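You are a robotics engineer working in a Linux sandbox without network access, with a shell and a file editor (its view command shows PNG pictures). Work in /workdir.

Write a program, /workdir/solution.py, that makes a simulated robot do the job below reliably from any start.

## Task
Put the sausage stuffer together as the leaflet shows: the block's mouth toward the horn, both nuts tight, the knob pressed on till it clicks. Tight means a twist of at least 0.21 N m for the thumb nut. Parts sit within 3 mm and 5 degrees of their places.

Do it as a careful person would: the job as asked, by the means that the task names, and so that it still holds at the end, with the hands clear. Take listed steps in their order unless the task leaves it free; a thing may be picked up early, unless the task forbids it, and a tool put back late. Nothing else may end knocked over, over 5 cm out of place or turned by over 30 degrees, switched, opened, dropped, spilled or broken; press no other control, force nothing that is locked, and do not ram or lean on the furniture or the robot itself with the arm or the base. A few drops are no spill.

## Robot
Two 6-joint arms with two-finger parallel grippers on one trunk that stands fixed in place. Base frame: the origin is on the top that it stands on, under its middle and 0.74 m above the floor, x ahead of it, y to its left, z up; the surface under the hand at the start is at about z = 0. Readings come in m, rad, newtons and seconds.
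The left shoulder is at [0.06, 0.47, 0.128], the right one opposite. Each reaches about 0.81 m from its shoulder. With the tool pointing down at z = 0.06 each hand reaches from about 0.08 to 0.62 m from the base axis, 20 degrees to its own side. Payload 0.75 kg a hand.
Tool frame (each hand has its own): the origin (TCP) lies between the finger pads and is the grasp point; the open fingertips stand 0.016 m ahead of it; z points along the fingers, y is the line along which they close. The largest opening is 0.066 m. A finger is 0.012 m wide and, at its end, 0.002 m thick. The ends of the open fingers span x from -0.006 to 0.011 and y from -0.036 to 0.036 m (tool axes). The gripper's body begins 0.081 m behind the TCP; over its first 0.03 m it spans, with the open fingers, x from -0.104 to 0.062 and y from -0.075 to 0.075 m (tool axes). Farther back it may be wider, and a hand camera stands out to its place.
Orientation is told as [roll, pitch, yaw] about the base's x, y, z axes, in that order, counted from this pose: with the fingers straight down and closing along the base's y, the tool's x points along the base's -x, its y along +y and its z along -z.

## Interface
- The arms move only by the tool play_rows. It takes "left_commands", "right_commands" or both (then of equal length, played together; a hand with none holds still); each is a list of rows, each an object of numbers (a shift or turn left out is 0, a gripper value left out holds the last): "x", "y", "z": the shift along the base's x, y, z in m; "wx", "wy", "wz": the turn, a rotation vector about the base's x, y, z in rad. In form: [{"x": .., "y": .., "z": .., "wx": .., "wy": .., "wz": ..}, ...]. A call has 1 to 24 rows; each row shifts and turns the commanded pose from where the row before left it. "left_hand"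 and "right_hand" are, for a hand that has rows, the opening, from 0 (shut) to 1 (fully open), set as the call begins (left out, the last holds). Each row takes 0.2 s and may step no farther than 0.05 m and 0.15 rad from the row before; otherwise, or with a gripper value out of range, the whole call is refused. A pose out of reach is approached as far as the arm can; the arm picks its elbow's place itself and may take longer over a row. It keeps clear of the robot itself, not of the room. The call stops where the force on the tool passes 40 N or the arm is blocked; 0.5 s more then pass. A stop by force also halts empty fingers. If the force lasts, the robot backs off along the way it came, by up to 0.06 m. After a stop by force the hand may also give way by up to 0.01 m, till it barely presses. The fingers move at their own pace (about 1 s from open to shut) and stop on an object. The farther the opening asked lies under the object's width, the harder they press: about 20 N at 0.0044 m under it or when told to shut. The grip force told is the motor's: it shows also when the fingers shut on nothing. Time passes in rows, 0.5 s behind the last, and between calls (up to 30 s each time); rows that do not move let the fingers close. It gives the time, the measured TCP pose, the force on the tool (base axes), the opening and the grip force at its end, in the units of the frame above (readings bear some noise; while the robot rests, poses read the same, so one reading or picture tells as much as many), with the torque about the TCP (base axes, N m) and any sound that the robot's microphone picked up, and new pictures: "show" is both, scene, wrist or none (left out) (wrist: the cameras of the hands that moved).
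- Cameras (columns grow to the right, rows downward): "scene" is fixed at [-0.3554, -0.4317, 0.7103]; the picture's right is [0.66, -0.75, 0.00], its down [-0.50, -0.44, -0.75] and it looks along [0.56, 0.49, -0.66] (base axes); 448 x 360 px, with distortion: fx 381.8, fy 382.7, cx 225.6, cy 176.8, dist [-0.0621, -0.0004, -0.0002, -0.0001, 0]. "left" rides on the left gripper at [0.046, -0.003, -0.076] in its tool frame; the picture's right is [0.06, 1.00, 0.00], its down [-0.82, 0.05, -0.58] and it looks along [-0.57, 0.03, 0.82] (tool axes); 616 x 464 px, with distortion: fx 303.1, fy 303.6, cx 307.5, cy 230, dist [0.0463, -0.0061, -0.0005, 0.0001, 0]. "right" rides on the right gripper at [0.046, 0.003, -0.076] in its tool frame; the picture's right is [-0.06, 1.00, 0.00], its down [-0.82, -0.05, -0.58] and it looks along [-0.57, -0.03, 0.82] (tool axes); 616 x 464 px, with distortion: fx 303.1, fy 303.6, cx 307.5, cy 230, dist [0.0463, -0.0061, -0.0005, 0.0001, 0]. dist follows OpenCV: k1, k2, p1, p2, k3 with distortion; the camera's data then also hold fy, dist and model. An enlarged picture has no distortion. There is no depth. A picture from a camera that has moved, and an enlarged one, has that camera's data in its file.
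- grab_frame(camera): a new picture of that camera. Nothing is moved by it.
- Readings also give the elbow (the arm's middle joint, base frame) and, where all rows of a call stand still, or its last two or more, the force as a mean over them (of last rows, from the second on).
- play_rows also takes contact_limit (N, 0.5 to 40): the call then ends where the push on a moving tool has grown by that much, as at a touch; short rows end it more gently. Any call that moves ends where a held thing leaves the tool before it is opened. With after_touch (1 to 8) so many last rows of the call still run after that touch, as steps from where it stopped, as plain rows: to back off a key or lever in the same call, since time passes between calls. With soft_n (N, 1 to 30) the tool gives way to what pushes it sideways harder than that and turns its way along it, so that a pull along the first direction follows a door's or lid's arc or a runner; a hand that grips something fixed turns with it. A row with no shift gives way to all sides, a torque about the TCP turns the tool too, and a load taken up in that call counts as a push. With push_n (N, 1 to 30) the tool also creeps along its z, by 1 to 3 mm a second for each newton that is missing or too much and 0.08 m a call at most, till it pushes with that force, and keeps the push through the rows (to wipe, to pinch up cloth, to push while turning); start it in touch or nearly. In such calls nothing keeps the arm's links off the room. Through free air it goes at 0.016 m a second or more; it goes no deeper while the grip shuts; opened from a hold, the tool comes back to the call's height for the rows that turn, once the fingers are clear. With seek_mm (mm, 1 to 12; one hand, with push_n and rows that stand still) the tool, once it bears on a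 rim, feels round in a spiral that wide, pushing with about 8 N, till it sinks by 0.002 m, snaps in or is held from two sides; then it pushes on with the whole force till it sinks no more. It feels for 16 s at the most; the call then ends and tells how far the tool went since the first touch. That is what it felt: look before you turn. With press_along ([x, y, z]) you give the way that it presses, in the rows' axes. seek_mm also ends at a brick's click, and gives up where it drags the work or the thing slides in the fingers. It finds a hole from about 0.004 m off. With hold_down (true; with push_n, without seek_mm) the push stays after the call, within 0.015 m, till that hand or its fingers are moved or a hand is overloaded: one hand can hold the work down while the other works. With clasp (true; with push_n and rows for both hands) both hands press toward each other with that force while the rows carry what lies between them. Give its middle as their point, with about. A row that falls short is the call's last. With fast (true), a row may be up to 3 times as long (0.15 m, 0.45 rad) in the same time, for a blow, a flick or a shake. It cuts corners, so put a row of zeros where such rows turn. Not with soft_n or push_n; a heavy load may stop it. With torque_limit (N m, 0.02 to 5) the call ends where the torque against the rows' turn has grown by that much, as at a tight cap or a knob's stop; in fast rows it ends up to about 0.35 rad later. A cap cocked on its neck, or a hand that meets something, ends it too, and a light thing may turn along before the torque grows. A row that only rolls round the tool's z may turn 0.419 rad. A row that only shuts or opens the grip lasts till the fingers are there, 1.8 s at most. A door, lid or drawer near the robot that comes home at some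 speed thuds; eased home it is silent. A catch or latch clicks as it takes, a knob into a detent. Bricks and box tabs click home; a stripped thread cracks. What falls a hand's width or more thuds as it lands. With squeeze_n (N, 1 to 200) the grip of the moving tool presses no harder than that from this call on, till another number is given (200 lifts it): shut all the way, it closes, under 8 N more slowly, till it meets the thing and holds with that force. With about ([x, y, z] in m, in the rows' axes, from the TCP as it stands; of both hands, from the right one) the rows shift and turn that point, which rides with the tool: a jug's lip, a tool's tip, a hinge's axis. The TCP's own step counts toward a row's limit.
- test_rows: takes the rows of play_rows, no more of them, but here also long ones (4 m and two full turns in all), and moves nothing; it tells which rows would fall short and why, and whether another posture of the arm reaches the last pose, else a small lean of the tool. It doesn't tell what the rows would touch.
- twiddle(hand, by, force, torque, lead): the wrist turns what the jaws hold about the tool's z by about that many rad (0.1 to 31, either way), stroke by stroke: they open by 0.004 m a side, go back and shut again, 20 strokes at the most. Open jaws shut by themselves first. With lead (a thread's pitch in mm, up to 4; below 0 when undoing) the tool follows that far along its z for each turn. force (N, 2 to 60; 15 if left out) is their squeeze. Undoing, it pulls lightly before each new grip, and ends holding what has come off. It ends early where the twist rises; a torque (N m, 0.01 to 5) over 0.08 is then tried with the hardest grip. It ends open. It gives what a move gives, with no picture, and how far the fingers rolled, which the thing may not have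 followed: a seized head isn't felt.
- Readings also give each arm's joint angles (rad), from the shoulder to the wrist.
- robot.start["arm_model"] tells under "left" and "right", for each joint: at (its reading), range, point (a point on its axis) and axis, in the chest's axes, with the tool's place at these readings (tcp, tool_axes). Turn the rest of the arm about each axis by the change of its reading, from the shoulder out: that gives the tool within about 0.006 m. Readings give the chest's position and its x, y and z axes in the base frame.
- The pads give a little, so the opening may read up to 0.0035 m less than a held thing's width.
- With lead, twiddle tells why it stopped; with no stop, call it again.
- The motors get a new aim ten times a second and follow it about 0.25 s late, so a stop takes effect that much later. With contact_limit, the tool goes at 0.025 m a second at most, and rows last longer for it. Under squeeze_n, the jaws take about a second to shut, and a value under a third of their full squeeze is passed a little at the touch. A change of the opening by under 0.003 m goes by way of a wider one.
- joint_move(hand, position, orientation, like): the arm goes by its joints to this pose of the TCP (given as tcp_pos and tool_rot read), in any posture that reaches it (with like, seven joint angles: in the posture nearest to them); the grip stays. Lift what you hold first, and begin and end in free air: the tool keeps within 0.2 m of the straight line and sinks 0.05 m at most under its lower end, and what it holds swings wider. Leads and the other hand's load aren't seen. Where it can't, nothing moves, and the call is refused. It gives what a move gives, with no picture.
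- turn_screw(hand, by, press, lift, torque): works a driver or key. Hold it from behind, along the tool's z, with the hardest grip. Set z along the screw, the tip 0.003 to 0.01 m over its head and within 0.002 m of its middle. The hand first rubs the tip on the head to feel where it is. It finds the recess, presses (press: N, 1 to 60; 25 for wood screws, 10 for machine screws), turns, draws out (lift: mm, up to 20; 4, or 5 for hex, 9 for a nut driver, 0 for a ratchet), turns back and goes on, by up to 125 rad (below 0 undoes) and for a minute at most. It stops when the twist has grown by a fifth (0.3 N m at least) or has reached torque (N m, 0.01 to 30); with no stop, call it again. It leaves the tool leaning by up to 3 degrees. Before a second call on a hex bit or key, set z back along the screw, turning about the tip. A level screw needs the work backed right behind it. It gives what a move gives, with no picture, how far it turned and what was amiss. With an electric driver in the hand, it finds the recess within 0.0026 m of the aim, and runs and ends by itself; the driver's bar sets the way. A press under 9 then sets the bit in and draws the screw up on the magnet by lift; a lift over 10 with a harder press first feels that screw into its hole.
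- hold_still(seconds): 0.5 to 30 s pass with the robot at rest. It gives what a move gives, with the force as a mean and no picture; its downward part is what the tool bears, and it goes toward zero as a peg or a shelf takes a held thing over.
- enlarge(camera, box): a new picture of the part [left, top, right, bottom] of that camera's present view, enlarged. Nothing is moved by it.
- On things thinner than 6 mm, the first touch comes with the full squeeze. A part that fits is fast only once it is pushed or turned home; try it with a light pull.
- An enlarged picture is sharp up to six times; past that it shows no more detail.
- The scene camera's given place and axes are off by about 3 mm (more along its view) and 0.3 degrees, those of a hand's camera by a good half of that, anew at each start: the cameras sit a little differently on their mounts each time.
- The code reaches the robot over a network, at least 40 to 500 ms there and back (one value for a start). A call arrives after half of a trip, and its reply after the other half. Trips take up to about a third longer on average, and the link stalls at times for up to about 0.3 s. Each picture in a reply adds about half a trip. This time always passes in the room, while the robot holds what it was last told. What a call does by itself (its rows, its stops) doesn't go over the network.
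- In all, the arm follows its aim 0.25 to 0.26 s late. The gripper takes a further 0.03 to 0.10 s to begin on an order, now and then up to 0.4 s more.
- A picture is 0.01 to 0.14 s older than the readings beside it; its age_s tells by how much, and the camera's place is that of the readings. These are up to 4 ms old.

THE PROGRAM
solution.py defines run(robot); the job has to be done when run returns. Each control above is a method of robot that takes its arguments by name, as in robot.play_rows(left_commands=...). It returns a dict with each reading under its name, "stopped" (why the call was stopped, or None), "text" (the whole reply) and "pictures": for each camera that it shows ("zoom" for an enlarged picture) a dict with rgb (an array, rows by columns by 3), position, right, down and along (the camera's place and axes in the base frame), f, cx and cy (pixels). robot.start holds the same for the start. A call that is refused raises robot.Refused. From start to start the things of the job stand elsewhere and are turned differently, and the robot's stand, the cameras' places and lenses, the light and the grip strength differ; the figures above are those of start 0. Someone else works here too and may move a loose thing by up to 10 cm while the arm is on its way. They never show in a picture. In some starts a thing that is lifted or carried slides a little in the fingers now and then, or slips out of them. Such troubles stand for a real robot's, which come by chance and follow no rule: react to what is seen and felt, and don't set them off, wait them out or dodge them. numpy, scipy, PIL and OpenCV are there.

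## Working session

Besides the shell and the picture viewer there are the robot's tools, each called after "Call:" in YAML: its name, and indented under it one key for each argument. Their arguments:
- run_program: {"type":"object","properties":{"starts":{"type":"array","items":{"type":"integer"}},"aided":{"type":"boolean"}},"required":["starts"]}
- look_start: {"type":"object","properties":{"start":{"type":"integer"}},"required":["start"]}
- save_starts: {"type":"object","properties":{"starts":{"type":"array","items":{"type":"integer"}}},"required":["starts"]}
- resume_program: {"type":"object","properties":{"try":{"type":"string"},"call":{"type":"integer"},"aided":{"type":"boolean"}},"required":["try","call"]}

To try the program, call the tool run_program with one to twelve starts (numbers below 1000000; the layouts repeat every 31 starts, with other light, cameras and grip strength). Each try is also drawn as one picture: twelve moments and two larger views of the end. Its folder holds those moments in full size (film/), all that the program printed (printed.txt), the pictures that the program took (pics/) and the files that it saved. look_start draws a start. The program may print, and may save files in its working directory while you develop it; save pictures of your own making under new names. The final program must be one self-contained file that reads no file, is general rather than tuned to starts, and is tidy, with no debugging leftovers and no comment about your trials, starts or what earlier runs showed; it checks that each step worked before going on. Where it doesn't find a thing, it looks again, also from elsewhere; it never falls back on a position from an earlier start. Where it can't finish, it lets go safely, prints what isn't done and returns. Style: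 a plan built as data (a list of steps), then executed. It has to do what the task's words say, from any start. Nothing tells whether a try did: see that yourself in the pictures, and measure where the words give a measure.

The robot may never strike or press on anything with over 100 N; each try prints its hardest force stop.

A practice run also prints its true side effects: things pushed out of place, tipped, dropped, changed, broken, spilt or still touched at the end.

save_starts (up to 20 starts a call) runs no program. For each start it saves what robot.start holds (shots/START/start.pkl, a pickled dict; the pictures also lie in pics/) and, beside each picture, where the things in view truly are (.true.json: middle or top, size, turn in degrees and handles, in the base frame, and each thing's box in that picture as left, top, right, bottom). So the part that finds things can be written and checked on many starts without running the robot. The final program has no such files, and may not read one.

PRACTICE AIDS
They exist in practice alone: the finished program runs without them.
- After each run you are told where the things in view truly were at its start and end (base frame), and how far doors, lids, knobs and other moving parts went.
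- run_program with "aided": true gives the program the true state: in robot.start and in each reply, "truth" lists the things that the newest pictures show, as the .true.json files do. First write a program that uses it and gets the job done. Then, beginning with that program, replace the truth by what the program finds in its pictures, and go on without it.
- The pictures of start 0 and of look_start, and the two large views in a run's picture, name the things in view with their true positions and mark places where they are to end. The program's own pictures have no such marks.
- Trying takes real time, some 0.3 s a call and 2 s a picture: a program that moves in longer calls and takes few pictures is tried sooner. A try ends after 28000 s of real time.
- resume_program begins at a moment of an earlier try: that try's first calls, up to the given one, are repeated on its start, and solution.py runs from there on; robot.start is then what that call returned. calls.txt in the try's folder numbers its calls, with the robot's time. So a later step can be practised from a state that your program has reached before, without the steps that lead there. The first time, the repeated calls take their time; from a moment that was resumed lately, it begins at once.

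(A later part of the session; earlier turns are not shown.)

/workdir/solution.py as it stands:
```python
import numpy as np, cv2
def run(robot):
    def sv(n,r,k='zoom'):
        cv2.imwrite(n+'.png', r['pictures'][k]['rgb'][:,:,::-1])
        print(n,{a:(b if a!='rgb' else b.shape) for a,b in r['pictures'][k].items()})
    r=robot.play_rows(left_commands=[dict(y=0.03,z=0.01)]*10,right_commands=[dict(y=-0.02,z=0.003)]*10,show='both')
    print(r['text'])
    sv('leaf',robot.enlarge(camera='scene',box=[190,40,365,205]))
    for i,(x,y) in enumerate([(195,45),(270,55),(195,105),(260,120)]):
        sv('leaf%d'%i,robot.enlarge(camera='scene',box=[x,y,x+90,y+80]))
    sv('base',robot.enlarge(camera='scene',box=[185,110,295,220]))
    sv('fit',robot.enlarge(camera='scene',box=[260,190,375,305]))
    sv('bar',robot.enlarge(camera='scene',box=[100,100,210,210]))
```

View /workdir/pics/leaf.png

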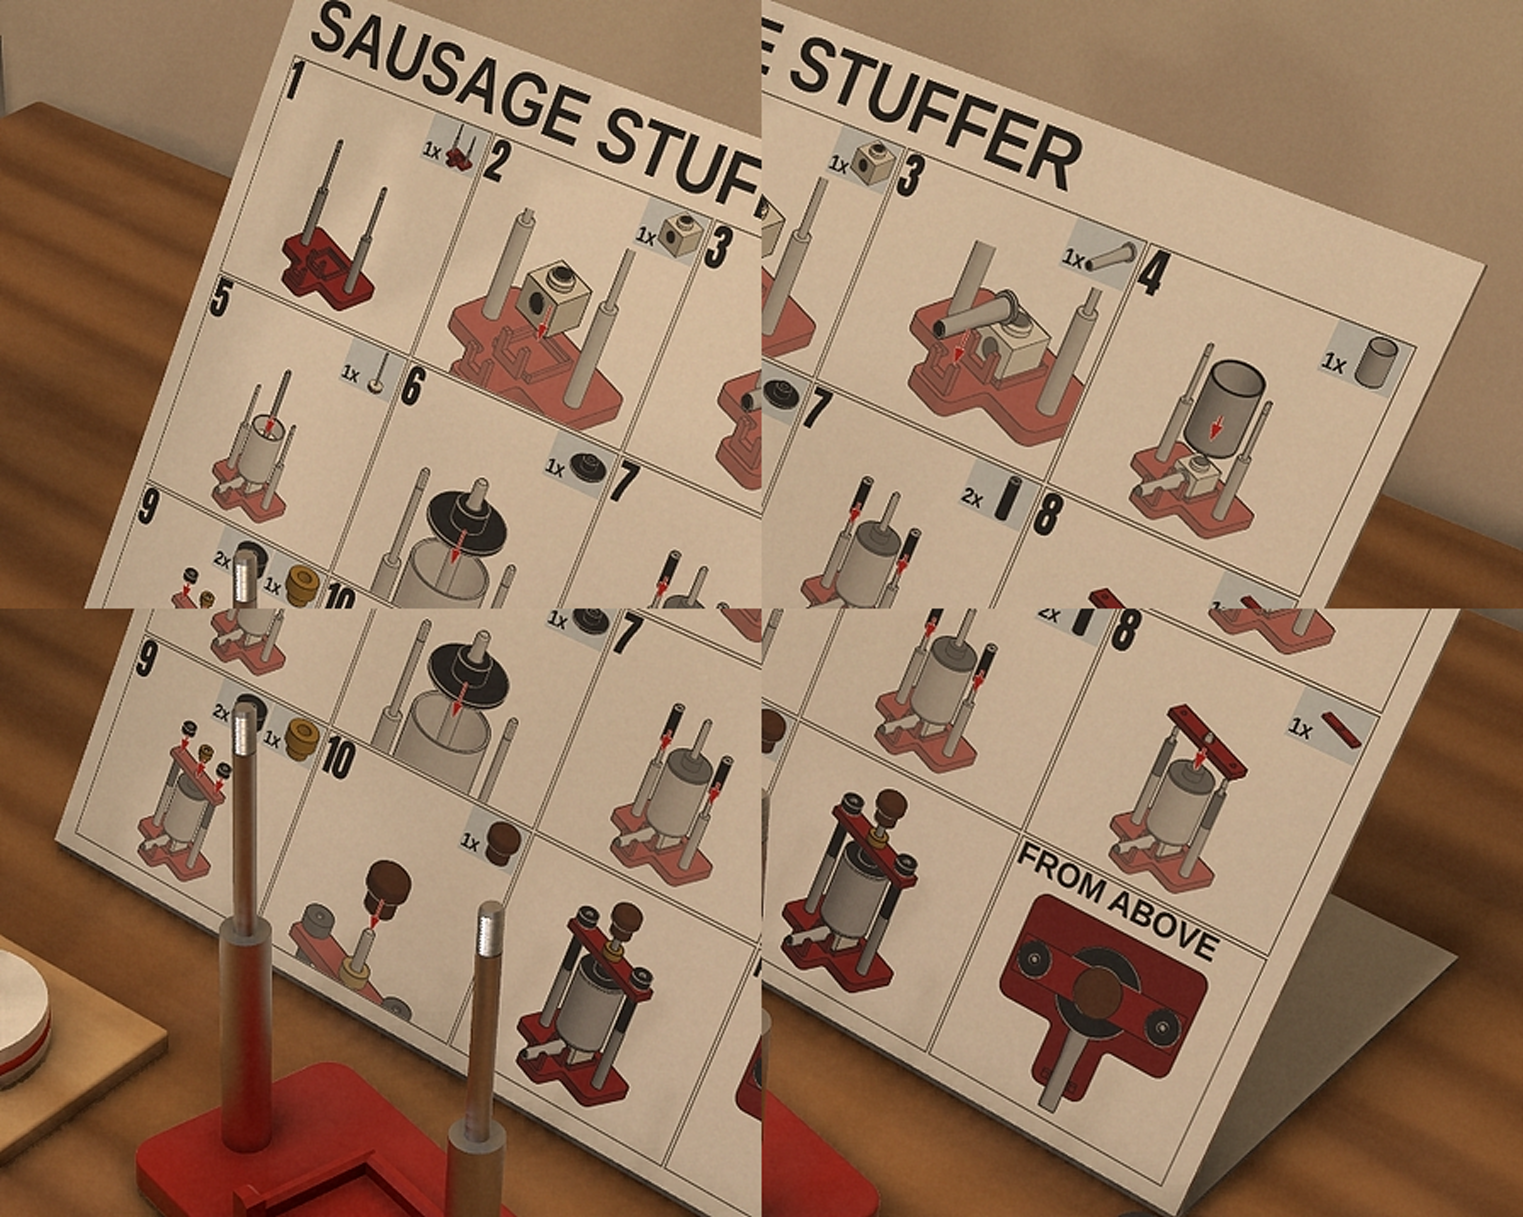

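View /workdir/pics/parts.png

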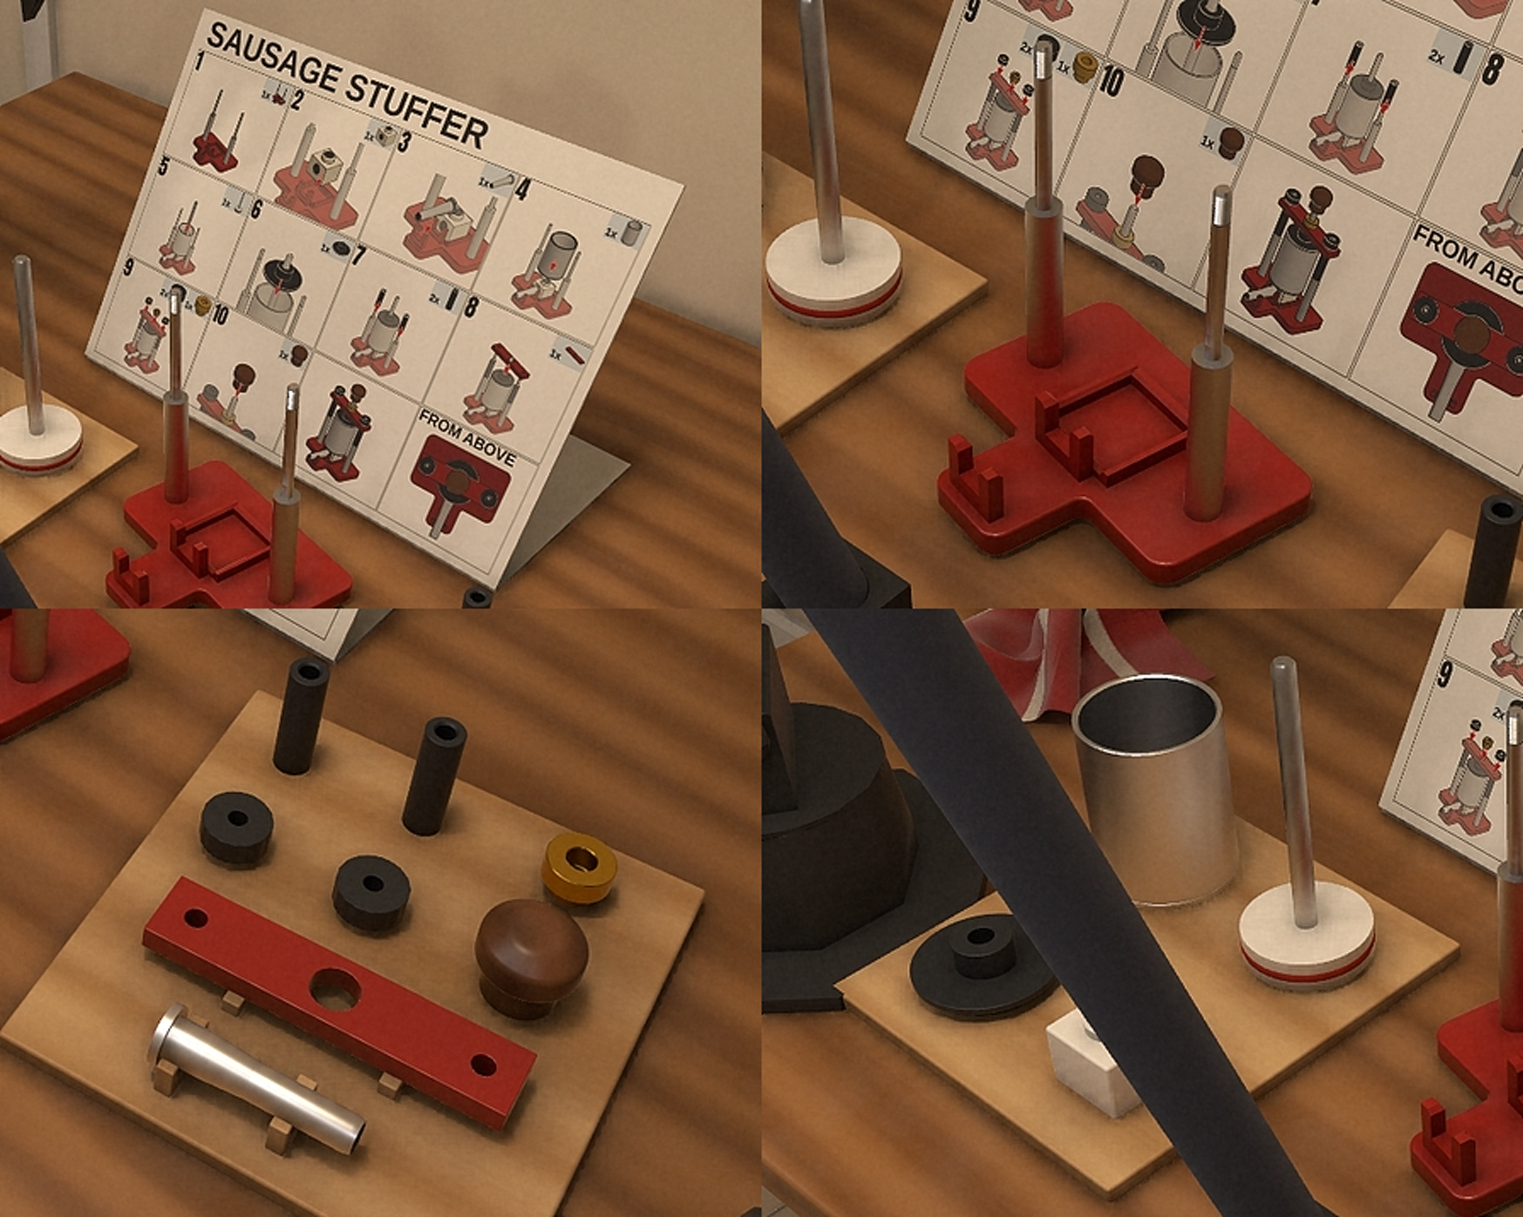

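```bash
cd /workdir; python3 - <<'E'
import json,pickle,cv2,numpy as np
ims=[]
for s in range(20):
    t=json.load(open(f'/workdir/shots/{s}/pics/000_scene.true.json'))['things']
    d=pickle.load(open(f'shots/{s}/start.pkl','rb'))
    print('--',s,d['left_tcp_pos'],d['right_tcp_pos'],d['pictures']['scene']['position'],d['pictures']['scene']['along'],d['pictures']['scene']['f'],d['pictures']['left']['f'],d['pictures']['left']['cx'], d['pictures']['left']['rgb'].shape)
    names=[o['name'] for o in t]
    print('   ',[(o['name'],o.get('centre'),o.get('yaw')) for o in t if o['name'] in('stuffer base','fittings board','barrel board','outlet block','sausage stuffer leaflet')], len(t),[n for n in names if n not in ('stuffer base','outlet block','stuffing horn','stuffer barrel','plunger','barrel lid','spacer sleeve','cross bar','guide bush','thumb nut','palm knob','sausage stuffer leaflet','fittings board','barrel board')])
    ims.append(d['pictures']['scene']['rgb'][:,:,::-1])
cv2.imwrite('pics/all.png',np.vstack([np.hstack(ims[i*4:i*4+4]) for i in range(4)]))
E
```

```text
-- 0 [0.2881, 0.0127, 0.2226] [0.2827, -0.2128, 0.2965] [-0.3554 -0.4317  0.7103] [ 0.5601  0.4945 -0.6647] 381.8 303.1 307.5 (464, 616, 3)
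    [('stuffer base', [0.195, 0.035, 0.1], -104.0), ('outlet block', [0.075, 0.215, 0.031], 0.0), ('sausage stuffer leaflet', [0.414, 0.072, 0.133], -91.0), ('fittings board', [0.163, -0.243, 0.014], -83.0), ('barrel board', [0.14, 0.27, 0.005], -90.0)] 16 []
-- 1 [0.3458, 0.0682, 0.2225] [0.295, -0.2972, 0.3123] [-0.428  -0.6528  0.9952] [ 0.4591  0.5283 -0.7142] 454.7 303.1 307.5 (464, 616, 3)
    [('stuffer base', [0.185, 0.016, 0.1], -70.0), ('outlet block', [0.075, 0.215, 0.031], 0.0), ('sausage stuffer leaflet', [0.422, 0.002, 0.133], -97.0), ('fittings board', [0.156, -0.236, 0.014], -93.0), ('barrel board', [0.14, 0.27, 0.005], -90.0)] 16 []
-- 2 [0.2881, -0.0015, 0.2223] [0.3164, -0.2738, 0.315] [-0.2121 -0.4119  0.8407] [ 0.3918  0.4403 -0.8079] 377.2 303.1 307.5 (464, 616, 3)
    [('stuffer base', [0.139, -0.002, 0.1], -85.0), ('outlet block', [0.075, 0.215, 0.031], 0.0), ('sausage stuffer leaflet', [0.408, 0.006, 0.133], -94.0), ('fittings board', [0.151, -0.229, 0.014], -92.0), ('barrel board', [0.14, 0.27, 0.005], -90.0)] 16 []
-- 3 [0.3458, 0.0676, 0.223] [0.3526, -0.3159, 0.2823] [-0.2313 -0.4233  0.8114] [ 0.4933  0.39   -0.7775] 442.9 303.1 307.5 (464, 616, 3)
    [('stuffer base', [0.199, 0.034, 0.1], -102.0), ('outlet block', [0.075, 0.215, 0.031], 0.0), ('sausage stuffer leaflet', [0.423, -0.036, 0.133], -88.0), ('fittings board', [0.15, -0.22, 0.014], -101.0)] 16 ['blue dish cloth']
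-- 4 [0.2878, 0.0098, 0.2223] [0.3534, -0.3551, 0.2489] [-0.4936  0.7113  0.9543] [ 0.5079 -0.5531 -0.6604] 454.7 303.1 307.5 (464, 616, 3)
    [('stuffer base', [0.171, 0.001, 0.1], -88.0), ('outlet block', [0.075, 0.215, 0.031], 0.0), ('sausage stuffer leaflet', [0.42, -0.006, 0.133], -85.0), ('fittings board', [0.163, -0.235, 0.014], -88.0)] 16 ['blue dish cloth']
-- 5 [0.2883, 0.0115, 0.2225] [0.3346, -0.3314, 0.2252] [-0.2576  0.5205  0.7531] [ 0.4032 -0.5758 -0.7112] 365.1 303.1 307.5 (464, 616, 3)
    [('stuffer base', [0.165, 0.033, 0.1], -92.0), ('outlet block', [0.075, 0.215, 0.031], 0.0), ('sausage stuffer leaflet', [0.422, 0.014, 0.133], -85.0), ('fittings board', [0.157, -0.245, 0.014], -85.0)] 16 ['blue dish cloth']
-- 6 [0.3503, 0.0435, 0.2221] [0.3235, -0.2654, 0.2823] [-0.1966 -0.4544  0.791 ] [ 0.389   0.5048 -0.7706] 389.0 303.1 307.5 (464, 616, 3)
    [('stuffer base', [0.196, 0.043, 0.1], -81.0), ('outlet block', [0.075, 0.215, 0.031], 0.0), ('sausage stuffer leaflet', [0.413, 0.033, 0.133], -92.0), ('fittings board', [0.156, -0.233, 0.014], -86.0)] 16 ['blue dish cloth']
-- 7 [0.3446, 0.0739, 0.2228] [0.2925, -0.1988, 0.2773] [-0.3112  0.5959  0.6122] [ 0.5022 -0.6445 -0.5766] 393.3 303.1 307.5 (464, 616, 3)
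    [('stuffer base', [0.152, 0.044, 0.1], -93.0), ('outlet block', [0.075, 0.215, 0.031], 0.0), ('sausage stuffer leaflet', [0.402, 0.033, 0.133], -87.0), ('fittings board', [0.149, -0.243, 0.014], -86.0), ('barrel board', [0.14, 0.27, 0.005], -90.0)] 16 []
-- 8 [0.395, 0.4708, 0.2034] [0.3069, -0.2839, 0.3197] [-0.1896 -0.5588  0.7455] [ 0.4029  0.6124 -0.6802] 382.4 303.1 307.5 (464, 616, 3)
    [('stuffer base', [0.162, 0.017, 0.1], -97.0), ('outlet block', [0.075, 0.215, 0.031], 0.0), ('fittings board', [0.149, -0.239, 0.014], -91.0), ('sausage stuffer leaflet', [0.4, 0.126, 0.133], -93.0)] 16 ['red napkin']
-- 9 [0.2879, 0.0075, 0.2227] [0.3629, -0.3104, 0.2248] [-0.4763 -0.7668  0.835 ] [ 0.4931  0.641  -0.5881] 454.7 303.1 307.5 (464, 616, 3)
    [('stuffer base', [0.174, 0.025, 0.1], -112.0), ('outlet block', [0.075, 0.215, 0.031], 0.0), ('sausage stuffer leaflet', [0.408, -0.058, 0.133], -91.0), ('fittings board', [0.155, -0.234, 0.014], -88.0)] 16 ['blue dish cloth']
-- 10 [0.2883, 0.0016, 0.2221] [0.3317, -0.2544, 0.2247] [-0.1983 -0.4668  0.779 ] [ 0.3794  0.5172 -0.7671] 411.3 303.1 307.5 (464, 616, 3)
    [('stuffer base', [0.191, 0.004, 0.1], -72.0), ('outlet block', [0.075, 0.215, 0.031], 0.0), ('sausage stuffer leaflet', [0.409, 0.002, 0.133], -88.0), ('fittings board', [0.155, -0.232, 0.014], -88.0)] 16 ['blue dish cloth']
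-- 11 [0.2878, 0.003, 0.2227] [0.3054, -0.2862, 0.3412] [-0.4772 -0.7414  0.8718] [ 0.4889  0.6178 -0.6159] 454.7 303.1 307.5 (464, 616, 3)
    [('stuffer base', [0.203, 0.007, 0.1], -83.0), ('outlet block', [0.075, 0.215, 0.031], 0.0), ('sausage stuffer leaflet', [0.414, 0.039, 0.133], -90.0), ('fittings board', [0.146, -0.236, 0.014], -92.0), ('barrel board', [0.14, 0.27, 0.005], -90.0)] 16 []
-- 12 [0.2878, 0.0154, 0.2229] [0.3049, -0.2868, 0.3114] [-0.2315 -0.5294  0.7367] [ 0.475   0.5454 -0.6906] 454.7 303.1 307.5 (464, 616, 3)
    [('stuffer base', [0.16, 0.027, 0.1], -70.0), ('outlet block', [0.075, 0.215, 0.031], 0.0), ('sausage stuffer leaflet', [0.411, 0.037, 0.133], -89.0), ('fittings board', [0.163, -0.23, 0.014], -96.0), ('barrel board', [0.14, 0.27, 0.005], -90.0)] 16 []
-- 13 [0.2881, 0.012, 0.2226] [0.2804, -0.2154, 0.3242] [-0.2049 -0.4866  0.7587] [ 0.3886  0.5401 -0.7465] 426.5 303.1 307.5 (464, 616, 3)
    [('stuffer base', [0.195, 0.0, 0.1], -99.0), ('outlet block', [0.076, 0.203, 0.031], 0.0), ('sausage stuffer leaflet', [0.421, 0.03, 0.133], -86.0), ('fittings board', [0.141, -0.231, 0.014], -96.0), ('barrel board', [0.141, 0.258, 0.005], -90.0)] 16 []
-- 14 [0.2881, 0.0002, 0.2222] [0.2818, -0.2127, 0.3013] [-0.1932 -0.407   0.8491] [ 0.3679  0.4419 -0.8182] 395.0 303.1 307.5 (464, 616, 3)
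    [('stuffer base', [0.186, 0.014, 0.1], -98.0), ('outlet block', [0.075, 0.215, 0.031], 0.0), ('sausage stuffer leaflet', [0.409, 0.031, 0.133], -89.0), ('fittings board', [0.172, -0.236, 0.014], -91.0), ('barrel board', [0.14, 0.27, 0.005], -90.0)] 16 []
-- 15 [0.2882, 0.0036, 0.2224] [0.3004, -0.2912, 0.3322] [-0.2622 -0.5441  1.156 ] [ 0.2983  0.4353 -0.8494] 454.7 303.1 307.5 (464, 616, 3)
    [('stuffer base', [0.179, 0.018, 0.1], -126.0), ('outlet block', [0.075, 0.215, 0.031], 0.0), ('sausage stuffer leaflet', [0.421, 0.057, 0.133], -89.0), ('fittings board', [0.14, -0.23, 0.014], -90.0), ('barrel board', [0.14, 0.27, 0.005], -90.0)] 16 []
-- 16 [0.2848, 0.0426, 0.2728] [0.3823, -0.3435, 0.2584] [-0.3207  0.4892  0.737 ] [ 0.4948 -0.5334 -0.686 ] 377.9 303.1 307.5 (464, 616, 3)
    [('stuffer base', [0.18, 0.046, 0.1], -95.0), ('outlet block', [0.075, 0.215, 0.031], 0.0), ('sausage stuffer leaflet', [0.415, 0.051, 0.133], -86.0), ('fittings board', [0.143, -0.24, 0.014], -92.0)] 16 ['blue dish cloth']
-- 17 [0.2871, 0.0316, 0.2622] [0.3491, -0.2289, 0.2243] [-0.0535 -0.4156  0.8798] [ 0.2216  0.4466 -0.8669] 406.9 303.1 307.5 (464, 616, 3)
    [('stuffer base', [0.184, 0.031, 0.1], -91.0), ('outlet block', [0.077, 0.217, 0.031], 0.0), ('sausage stuffer leaflet', [0.414, 0.002, 0.133], -88.0), ('fittings board', [0.167, -0.234, 0.014], -87.0)] 16 ['blue dish cloth']
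-- 18 [0.288, 0.0111, 0.2225] [0.3591, -0.3339, 0.2977] [-0.2365  0.4755  0.8144] [ 0.4325 -0.502  -0.7489] 351.6 303.1 307.5 (464, 616, 3)
    [('stuffer base', [0.193, 0.016, 0.1], -72.0), ('outlet block', [0.075, 0.215, 0.031], 0.0), ('sausage stuffer leaflet', [0.417, -0.103, 0.133], -88.0), ('fittings board', [0.145, -0.239, 0.014], -86.0)] 16 ['blue dish cloth']
-- 19 [0.3484, 0.051, 0.2222] [0.3711, -0.2667, 0.2604] [-0.5827 -0.6959  0.7829] [ 0.5975  0.5927 -0.5402] 454.7 303.1 307.5 (464, 616, 3)
    [('stuffer base', [0.207, 0.038, 0.1], -107.0), ('outlet block', [0.078, 0.22, 0.031], 1.0), ('sausage stuffer leaflet', [0.424, 0.073, 0.133], -89.0), ('fittings board', [0.151, -0.233, 0.014], -87.0)] 16 ['blue dish cloth']
```

View /workdir/pics/all.png

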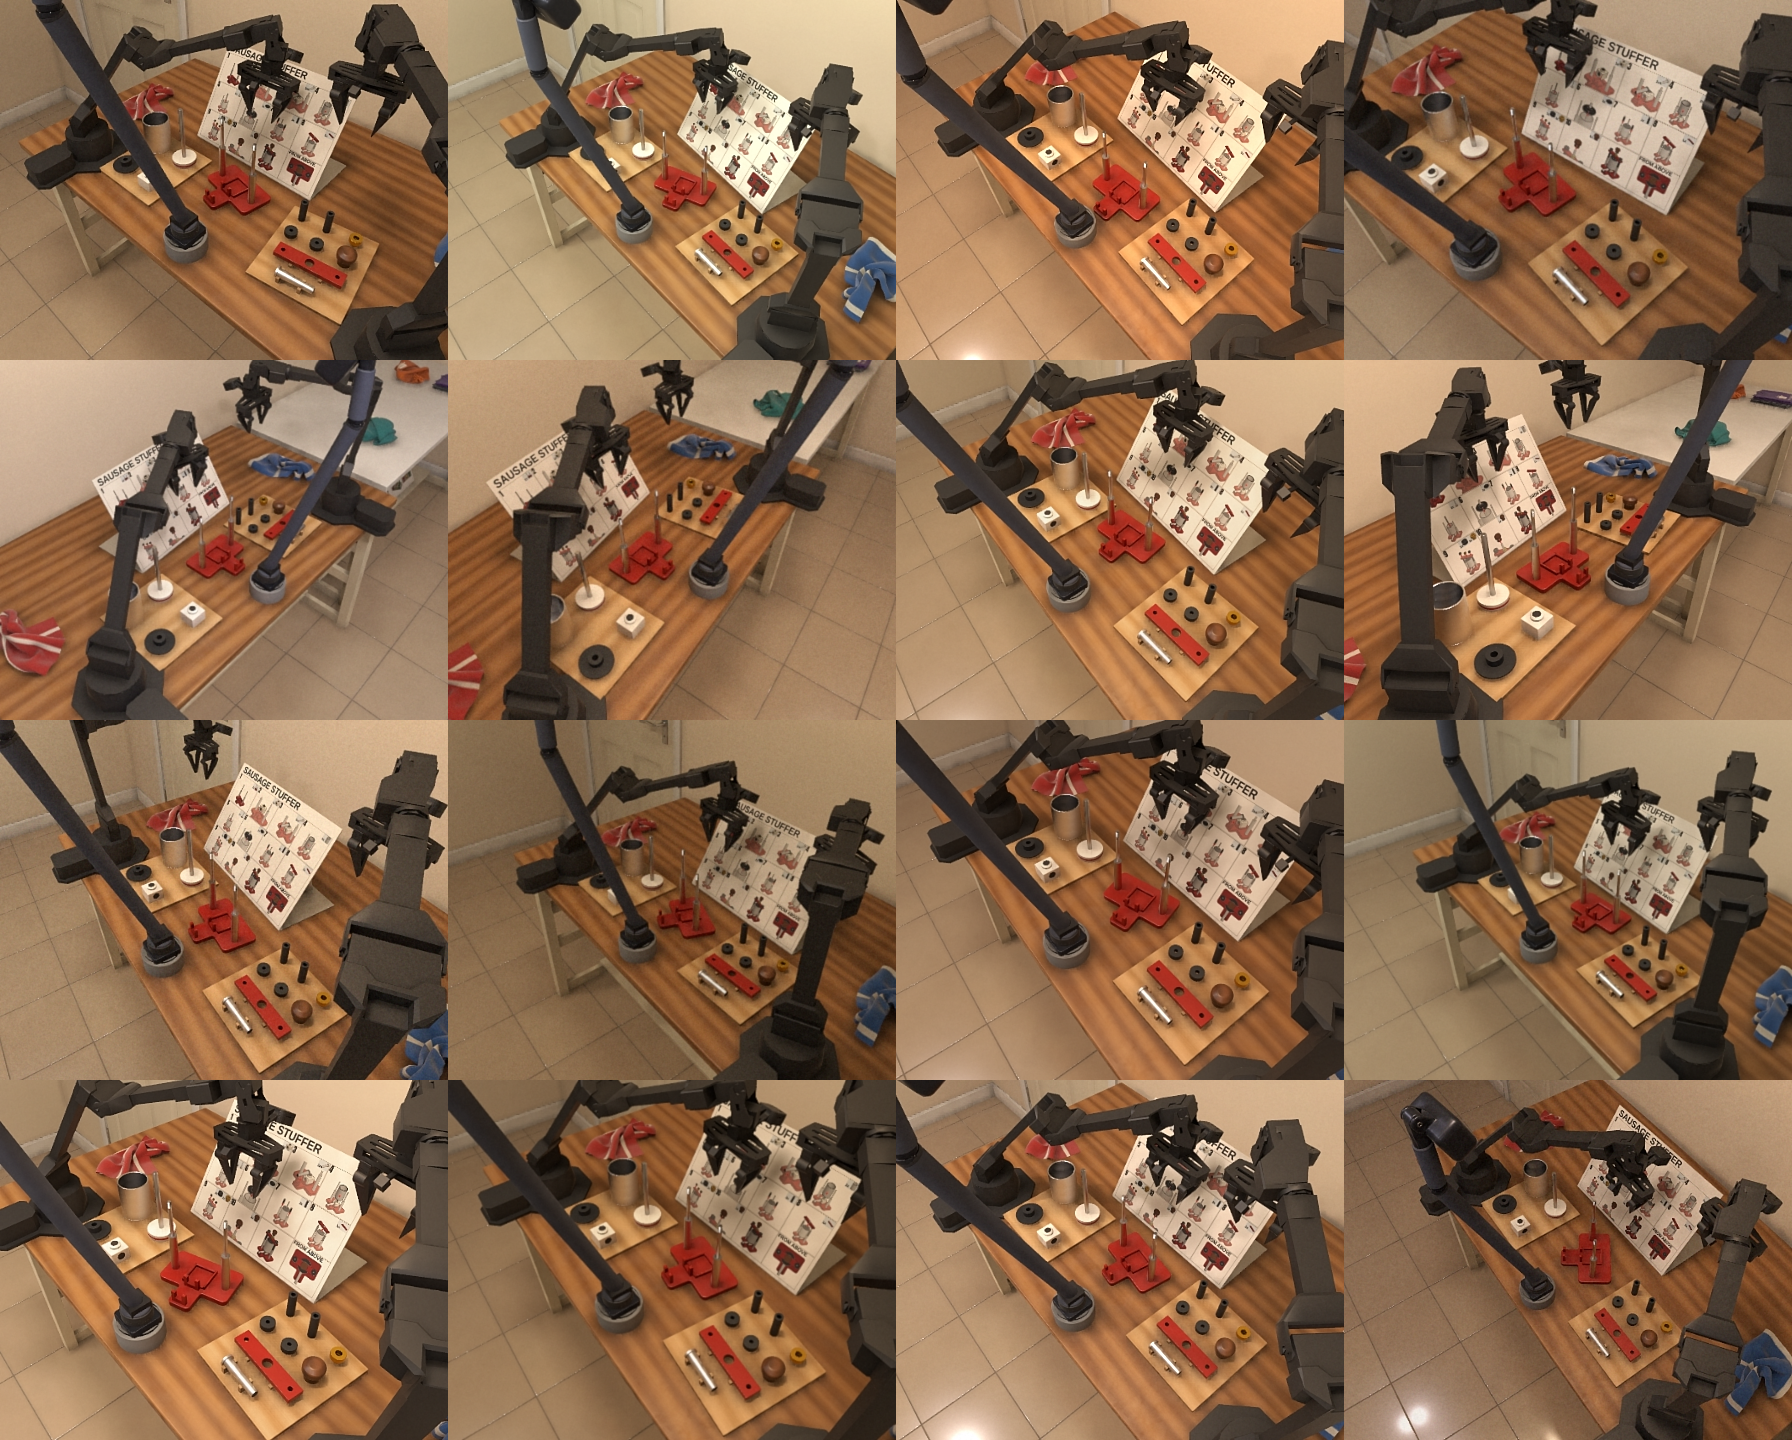

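View /workdir/runs/002_start0/film.png

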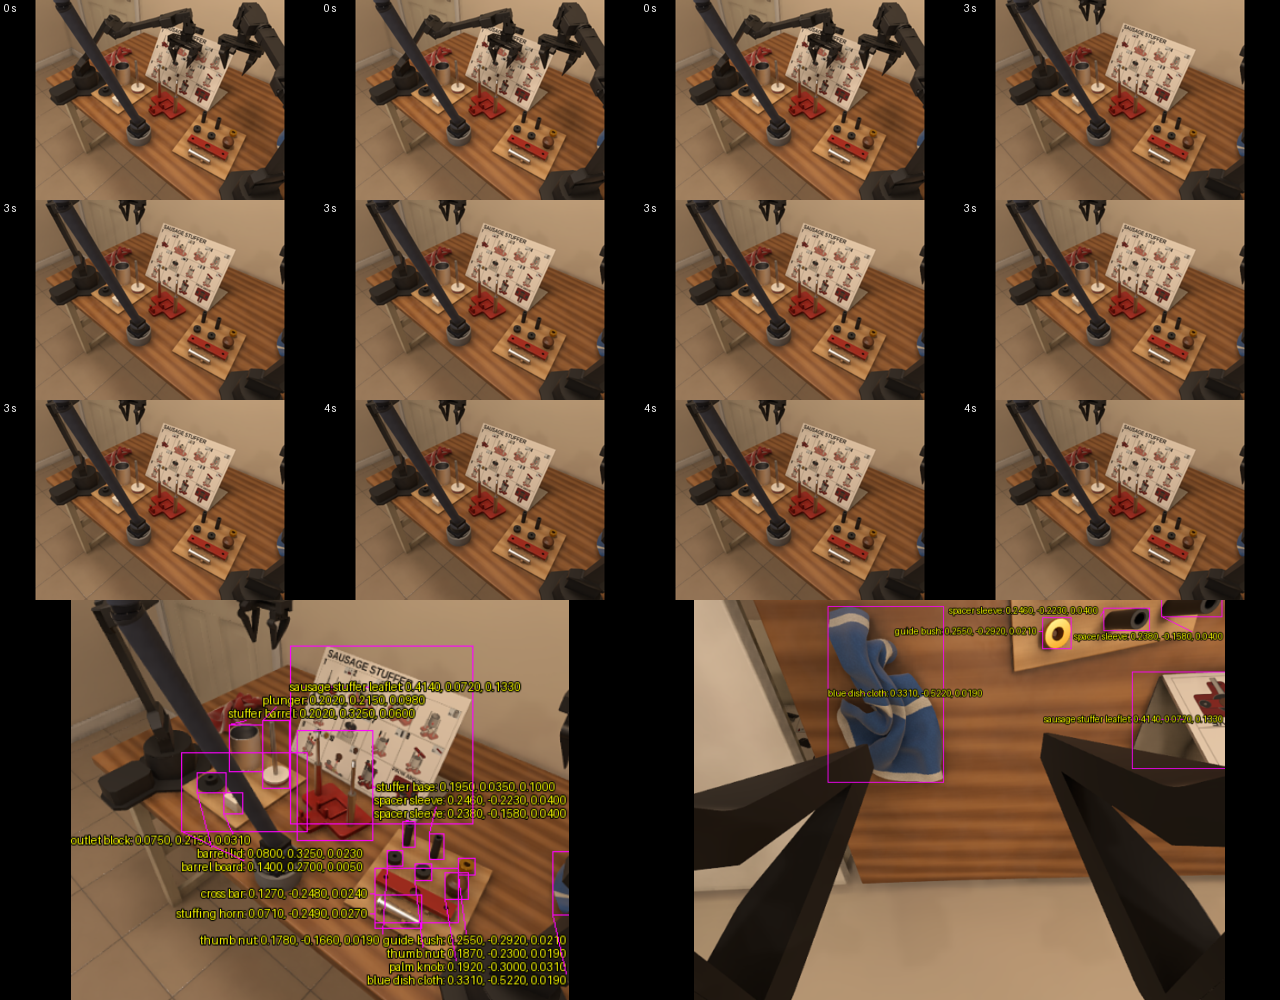

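```bash
mkdir -p /workdir/dev; cd /workdir; cat > dev/explib.py <<'E'
import numpy as np, cv2, pickle, time
from scipy.spatial.transform import Rotation as Rot
R0=np.diag([-1.,1,-1])
def rpy2R(rpy): return Rot.from_euler('xyz',rpy).as_matrix()@R0
def rv(v): return Rot.from_rotvec(v).as_matrix()
def toolR(yaw,tilt=0,roll=0):
    # yaw about base z from the default pose; tilt>0 swings fingers toward camera side (tool +x)
    return rv([0,0,np.radians(yaw)])@R0@rv([0,np.radians(tilt),0])@rv([0,0,np.radians(roll)])
class X:
    def __init__(s,robot):
        s.r=robot; s.last=robot.start; s.log=[('start',{},robot.start,None)]
        s.cmd={h:(np.array(robot.start[h+'_tcp_pos']),rpy2R(robot.start[h+'_tool_rot'])) for h in('left','right')}
    def call(s,name,**k):
        t=time.time()
        r=getattr(s.r,name)(**k)
        r['real']=time.time()-t
        if 'left_tcp_pos' in r: s.last=r
        s.log.append((name,k,r,{h:(a.copy(),b.copy()) for h,(a,b) in s.cmd.items()}))
        return r
    def go(s,h,p,R=None,step=0.03,**k):
        p0,Ra=s.cmd[h]; p=np.array(p,float)
        if R is None: R=Ra
        w=Rot.from_matrix(R@Ra.T).as_rotvec(); d=p-p0
        n=max(1,int(np.ceil(max(np.linalg.norm(d)/step,np.linalg.norm(w)/0.14))))
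        row=dict(zip(('x','y','z','wx','wy','wz'),map(float,np.r_[d,w]/n)))
        s.cmd[h]=(p,R)
        while n>0:
            m=min(n,24); n-=m
            r=s.call('play_rows',**{h+'_commands':[row]*m},**k)
            if r['stopped']: print('STOP',r['stopped']); break
        return r
    def pic(s,c): return s.call('grab_frame',camera=c)['pictures'][c]
    def zoom(s,c,box): return s.call('enlarge',camera=c,box=[int(b) for b in box])['pictures']['zoom']
    def zoom_at(s,c,cam,P,half):
        d=np.array(P)-cam['position']; z=d@cam['along']
        u=cam['cx']+cam['f']*(d@cam['right'])/z; v=cam['cy']+cam['f']*(d@cam['down'])/z
        r=half*cam['f']/z; H,W=cam['rgb'].shape[:2]
        return s.zoom(c,[max(0,u-r*W/H),max(0,v-r),min(W,u+r*W/H),min(H,v+r)])
    def save(s): pickle.dump(s.log,open('log.pkl','wb'))
E
cat > dev/e1.py <<'E'
def run(robot):
    x=X(robot); sc=robot.start['pictures']['scene']
    print(robot.start.get('truth'))
    try:
        x.go('left',[0.25,0.25,0.33],toolR(0))
        x.go('right',[0.2,-0.2,0.25],toolR(0))
        for yaw in (0,45,90,135):
            r=x.go('right',[0.2,-0.2,0.2],toolR(-yaw))
            x.zoom_at('scene',sc,[0.2,-0.2,0.3],0.13)
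        print(r['text'])
        x.go('right',[0.2,-0.2,0.2],toolR(-90,31))
        x.pic('right')
        x.go('left',[0.2,0.2,0.3],toolR(90,31))
        x.pic('left')
        x.go('left',[0.2,0.1,0.33],toolR(90,110))
        for yaw in (-90,0):
            x.go('right',[0.2,-0.15,0.22],toolR(yaw))
            x.pic('left')
        x.go('right',[0.2,-0.15,0.22],toolR(-90),right_hand=0)
        x.pic('left')
    finally: x.save()
E
cat dev/explib.py dev/e1.py > solution.py
```

```text
(no output)
```

Call:
run_program:
  starts: [0]
  aided: true

```text
start 0: the program ran to its end; ended at 27 s after 21 calls; force stops 0; side effects: none; picture: runs/003_start0/film.png
truly, at the start (base frame, m): stuffer base middle [0.195, 0.035, 0.1], turned -104.0 degrees; outlet block middle [0.075, 0.215, 0.031], turned 0.0 degrees; stuffing horn middle [0.071, -0.249, 0.027], turned 7.0 degrees; stuffer barrel middle [0.202, 0.325, 0.06], turned -90.0 degrees; plunger middle [0.202, 0.215, 0.098], turned -90.0 degrees; barrel lid middle [0.08, 0.325, 0.023], turned -90.0 degrees; spacer sleeve middle [0.238, -0.158, 0.04], turned -83.0 degrees; spacer sleeve middle [0.246, -0.223, 0.04], turned -83.0 degrees; cross bar middle [0.127, -0.248, 0.024], turned -83.0 degrees; guide bush middle [0.255, -0.292, 0.021], turned -83.0 degrees; thumb nut middle [0.178, -0.166, 0.019], turned 97.0 degrees; thumb nut middle [0.187, -0.23, 0.019], turned 97.0 degrees; palm knob middle [0.192, -0.3, 0.031], turned 97.0 degrees; sausage stuffer leaflet middle [0.414, 0.072, 0.133], turned -91.0 degrees; fittings board middle [0.163, -0.243, 0.014], turned -83.0 degrees; barrel board middle [0.14, 0.27, 0.005], turned -90.0 degrees
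truly, at the end (base frame, m): stuffer base middle [0.195, 0.035, 0.1], turned -104.0 degrees; outlet block middle [0.075, 0.215, 0.031], turned 0.0 degrees; stuffing horn middle [0.071, -0.249, 0.027], turned 7.0 degrees; stuffer barrel middle [0.202, 0.325, 0.06], turned -90.0 degrees; plunger middle [0.202, 0.215, 0.098], turned -90.0 degrees; barrel lid middle [0.08, 0.325, 0.023], turned -90.0 degrees; spacer sleeve middle [0.238, -0.158, 0.04], turned -83.0 degrees; spacer sleeve middle [0.246, -0.223, 0.04], turned -83.0 degrees; cross bar middle [0.127, -0.248, 0.024], turned -83.0 degrees; guide bush middle [0.255, -0.292, 0.021], turned -83.0 degrees; thumb nut middle [0.178, -0.166, 0.019], turned 97.0 degrees; thumb nut middle [0.187, -0.23, 0.019], turned 97.0 degrees; palm knob middle [0.192, -0.3, 0.031], turned 97.0 degrees; fittings board middle [0.163, -0.243, 0.014], turned -83.0 degrees; sausage stuffer leaflet middle [0.414, 0.072, 0.133], turned -91.0 degrees; barrel board middle [0.14, 0.27, 0.005], turned -90.0 degrees
186]}, {'name': 'barrel lid', 'centre': [0.08, 0.325, 0.023], 'size': [0.074, 0.074, 0.026], 'yaw': -90.0, 'tilt': 0, 'foot_top_z': [0.01, 0.036]}, {'name': 'spacer sleeve', 'centre': [0.238, -0.158, 0.04], 'size': [0.017, 0.017, 0.061], 'yaw': -83.0, 'tilt': 0, 'foot_top_z': [0.01, 0.071]}, {'name': 'spacer sleeve', 'centre': [0.246, -0.223, 0.04], 'size': [0.017, 0.017, 0.061], 'yaw': -83.0, 'tilt': 0, 'foot_top_z': [0.01, 0.071]}, {'name': 'cross bar', 'centre': [0.127, -0.248, 0.024], 'size': [0.16, 0.034, 0.012], 'yaw': -83.0, 'tilt': 0, 'foot_top_z': [0.018, 0.03]}, {'name': 'guide bush', 'centre': [0.255, -0.292, 0.021], 'size': [0.028, 0.028, 0.022], 'yaw': -83.0, 'tilt': 0, 'foot_top_z': [0.01, 0.032]}, {'name': 'thumb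 nut', 'centre': [0.178, -0.166, 0.019], 'size': [0.03, 0.032, 0.018], 'yaw': 97.0, 'tilt': 0, 'foot_top_z': [0.01, 0.028]}, {'name': 'thumb nut', 'centre': [0.187, -0.23, 0.019], 'size': [0.03, 0.032, 0.018], 'yaw': 97.0, 'tilt': 0, 'foot_top_z': [0.01, 0.028]}, {'name': 'palm knob', 'centre': [0.192, -0.3, 0.031], 'size': [0.042, 0.042, 0.041], 'yaw': 97.0, 'tilt': 0, 'foot_top_z': [0.01, 0.051]}, {'name': 'sausage stuffer leaflet', 'centre': [0.414, 0.072, 0.133], 'size': [0.42, 0.193, 0.265], 'yaw': -91.0, 'tilt': 0, 'foot_top_z': [0.0, 0.265]}, {'name': 'fittings board', 'centre': [0.163, -0.243, 0.014], 'size': [0.22, 0.24, 0.027], 'yaw': -83.0, 'tilt': 0, 'foot_top_z': [0.0, 0.027]}, {'name': 'barrel board', 'centre': [0.14, 0.27, 0.005], 'size': [0.22, 0.24, 0.01], 'yaw': -90.0, 'tilt': 0, 'foot_top_z': [0.0, 0.01]}]
time: 10.4
left_tcp_pos: [0.2498, 0.2499, 0.3355]
left_tool_rot: [-0.003, 0.002, -0.002]
left_contact_force: [4.4, -5.2, 3.8]
left_torque: [-0.1, 0.01, 0.01]
left_grip_width: 0.066
left_grip_force: 0.2
left_joint angles: [0.855, -0.168, 0.0, 1.393, 0.005, 1.916, 0.855]
left_elbow: [0.0661, 0.4639, 0.4339]
right_tcp_pos: [0.1985, -0.2029, 0.1998]
right_tool_rot: [0.007, -0.024, -1.953]
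right_contact_force: [-4.1, -4.1, -2.9]
right_torque: [0.21, -0.22, 0.04]
right_grip_width: 0.066
right_grip_force: 0.1
right_joint angles: [1.1, -0.171, 0.0, 1.855, -0.01, 1.48, 3.051]
right_elbow: [0.0639, -0.463, 0.4341]
right hand out of reach, approached as far as the arm can: row 4 (row 4: joint 6 at its end (1 is at the shoulder); short by 0.0 m and 0.14 rad)
right joints allow a turn about the tool's z of: [0.0, -6.109]
chest position: [-0.0001, 0.0001, 0.1282]
chest axes: [[1.0, 0.0, 0.0], [0.0, 1.0, 0.0], [0.0, 0.0, 1.0]]
```

```bash
cd /workdir; cat > dev/mont.py <<'E'
import sys,cv2,numpy as np
def mont(ims,cols,w=None,out='/workdir/pics/m.png'):
    w=w or max(i.shape[1] for i in ims)
    ims=[cv2.resize(i,(w,int(i.shape[0]*w/i.shape[1])),interpolation=cv2.INTER_CUBIC if w>i.shape[1] else cv2.INTER_AREA) for i in ims]
    h=max(i.shape[0] for i in ims)
    ims=[np.pad(i,((0,h-i.shape[0]),(0,0),(0,0))) for i in ims]
    while len(ims)%cols: ims.append(np.zeros_like(ims[0]))
    cv2.imwrite(out,np.vstack([np.hstack(ims[i:i+cols]) for i in range(0,len(ims),cols)]))
if __name__=='__main__':
    cols,w,g=int(sys.argv[1]),int(sys.argv[2]),float(sys.argv[3])
    ims=[]
    for f in sys.argv[4:]:
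        i=(255*(cv2.imread(f)/255.)**g).astype(np.uint8)
        cv2.putText(i,f.split('/')[-1][:-4],(3,14),0,0.5,(0,255,255),1); ims.append(i)
    mont(ims,cols,w)
E
ls runs/003_start0/pics; python3 dev/mont.py 3 560 0.6 runs/003_start0/pics/00[1-9]*.png; python3 -c "
import pickle
for n,k,r,c in pickle.load(open('runs/003_start0/log.pkl','rb'))[1:]: print(n,round(r['real'],2),r.get('time'),[k for k in r if k not in ('time',)][:0])
print(r.keys())"
```

```text
000_left.json
000_left.png
000_right.json
000_right.png
000_scene.json
000_scene.png
004_zoom.json
004_zoom.png
007_zoom.json
007_zoom.png
009_zoom.json
009_zoom.png
011_zoom.json
011_zoom.png
014_right.json
014_right.png
016_left.json
016_left.png
020_left.json
020_left.png
022_left.json
022_left.png
025_left.json
025_left.png
play_rows 2.41 2.4 []
play_rows 1.47 3.8 []
play_rows 0.77 4.8 []
enlarge 0.82 None []
play_rows 1.36 6.7 []
enlarge 1.17 None []
play_rows 1.99 8.8 []
enlarge 0.95 None []
play_rows 1.04 10.4 []
enlarge 0.83 None []
play_rows 1.97 12.5 []
grab_frame 1.38 None []
play_rows 2.4 15.6 []
grab_frame 1.64 None []
play_rows 2.61 18.6 []
play_rows 1.82 20.0 []
grab_frame 1.46 None []
play_rows 2.18 23.2 []
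grab_frame 1.15 None []
play_rows 2.07 26.4 []
grab_frame 1.3 None []
dict_keys(['stopped', 'text', 'taken', 'truth', 'pictures', 'real'])
```

View /workdir/pics/m.png

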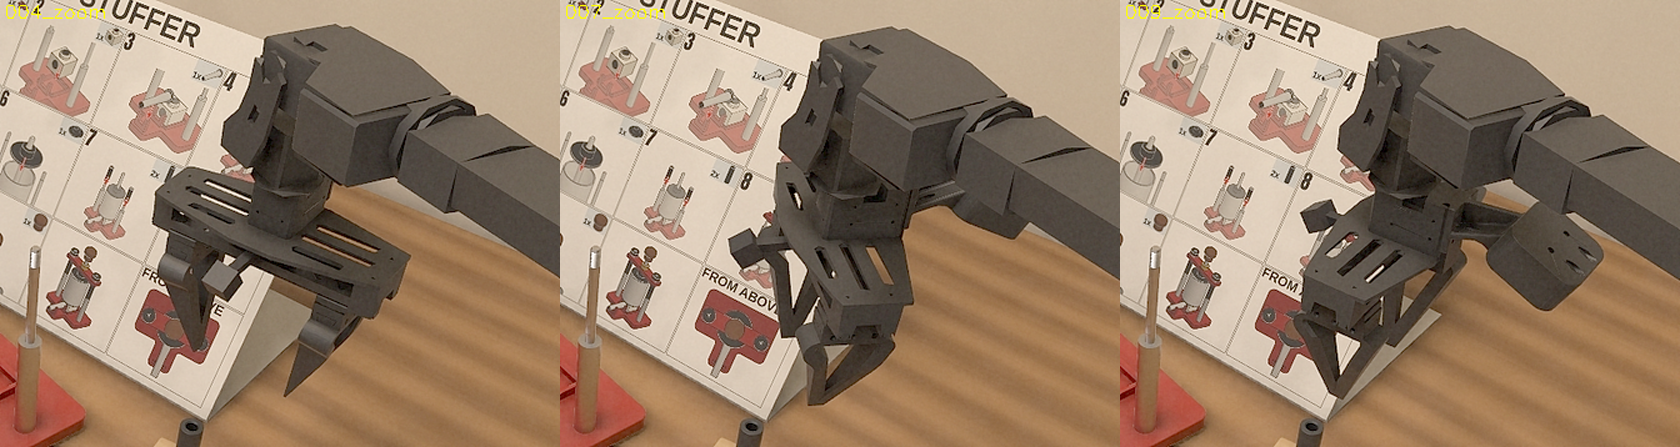

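```bash
cd /workdir; python3 dev/mont.py 3 616 0.6 runs/003_start0/pics/0{14,16,20,22,25}*.png
```

```text
(no output)
```

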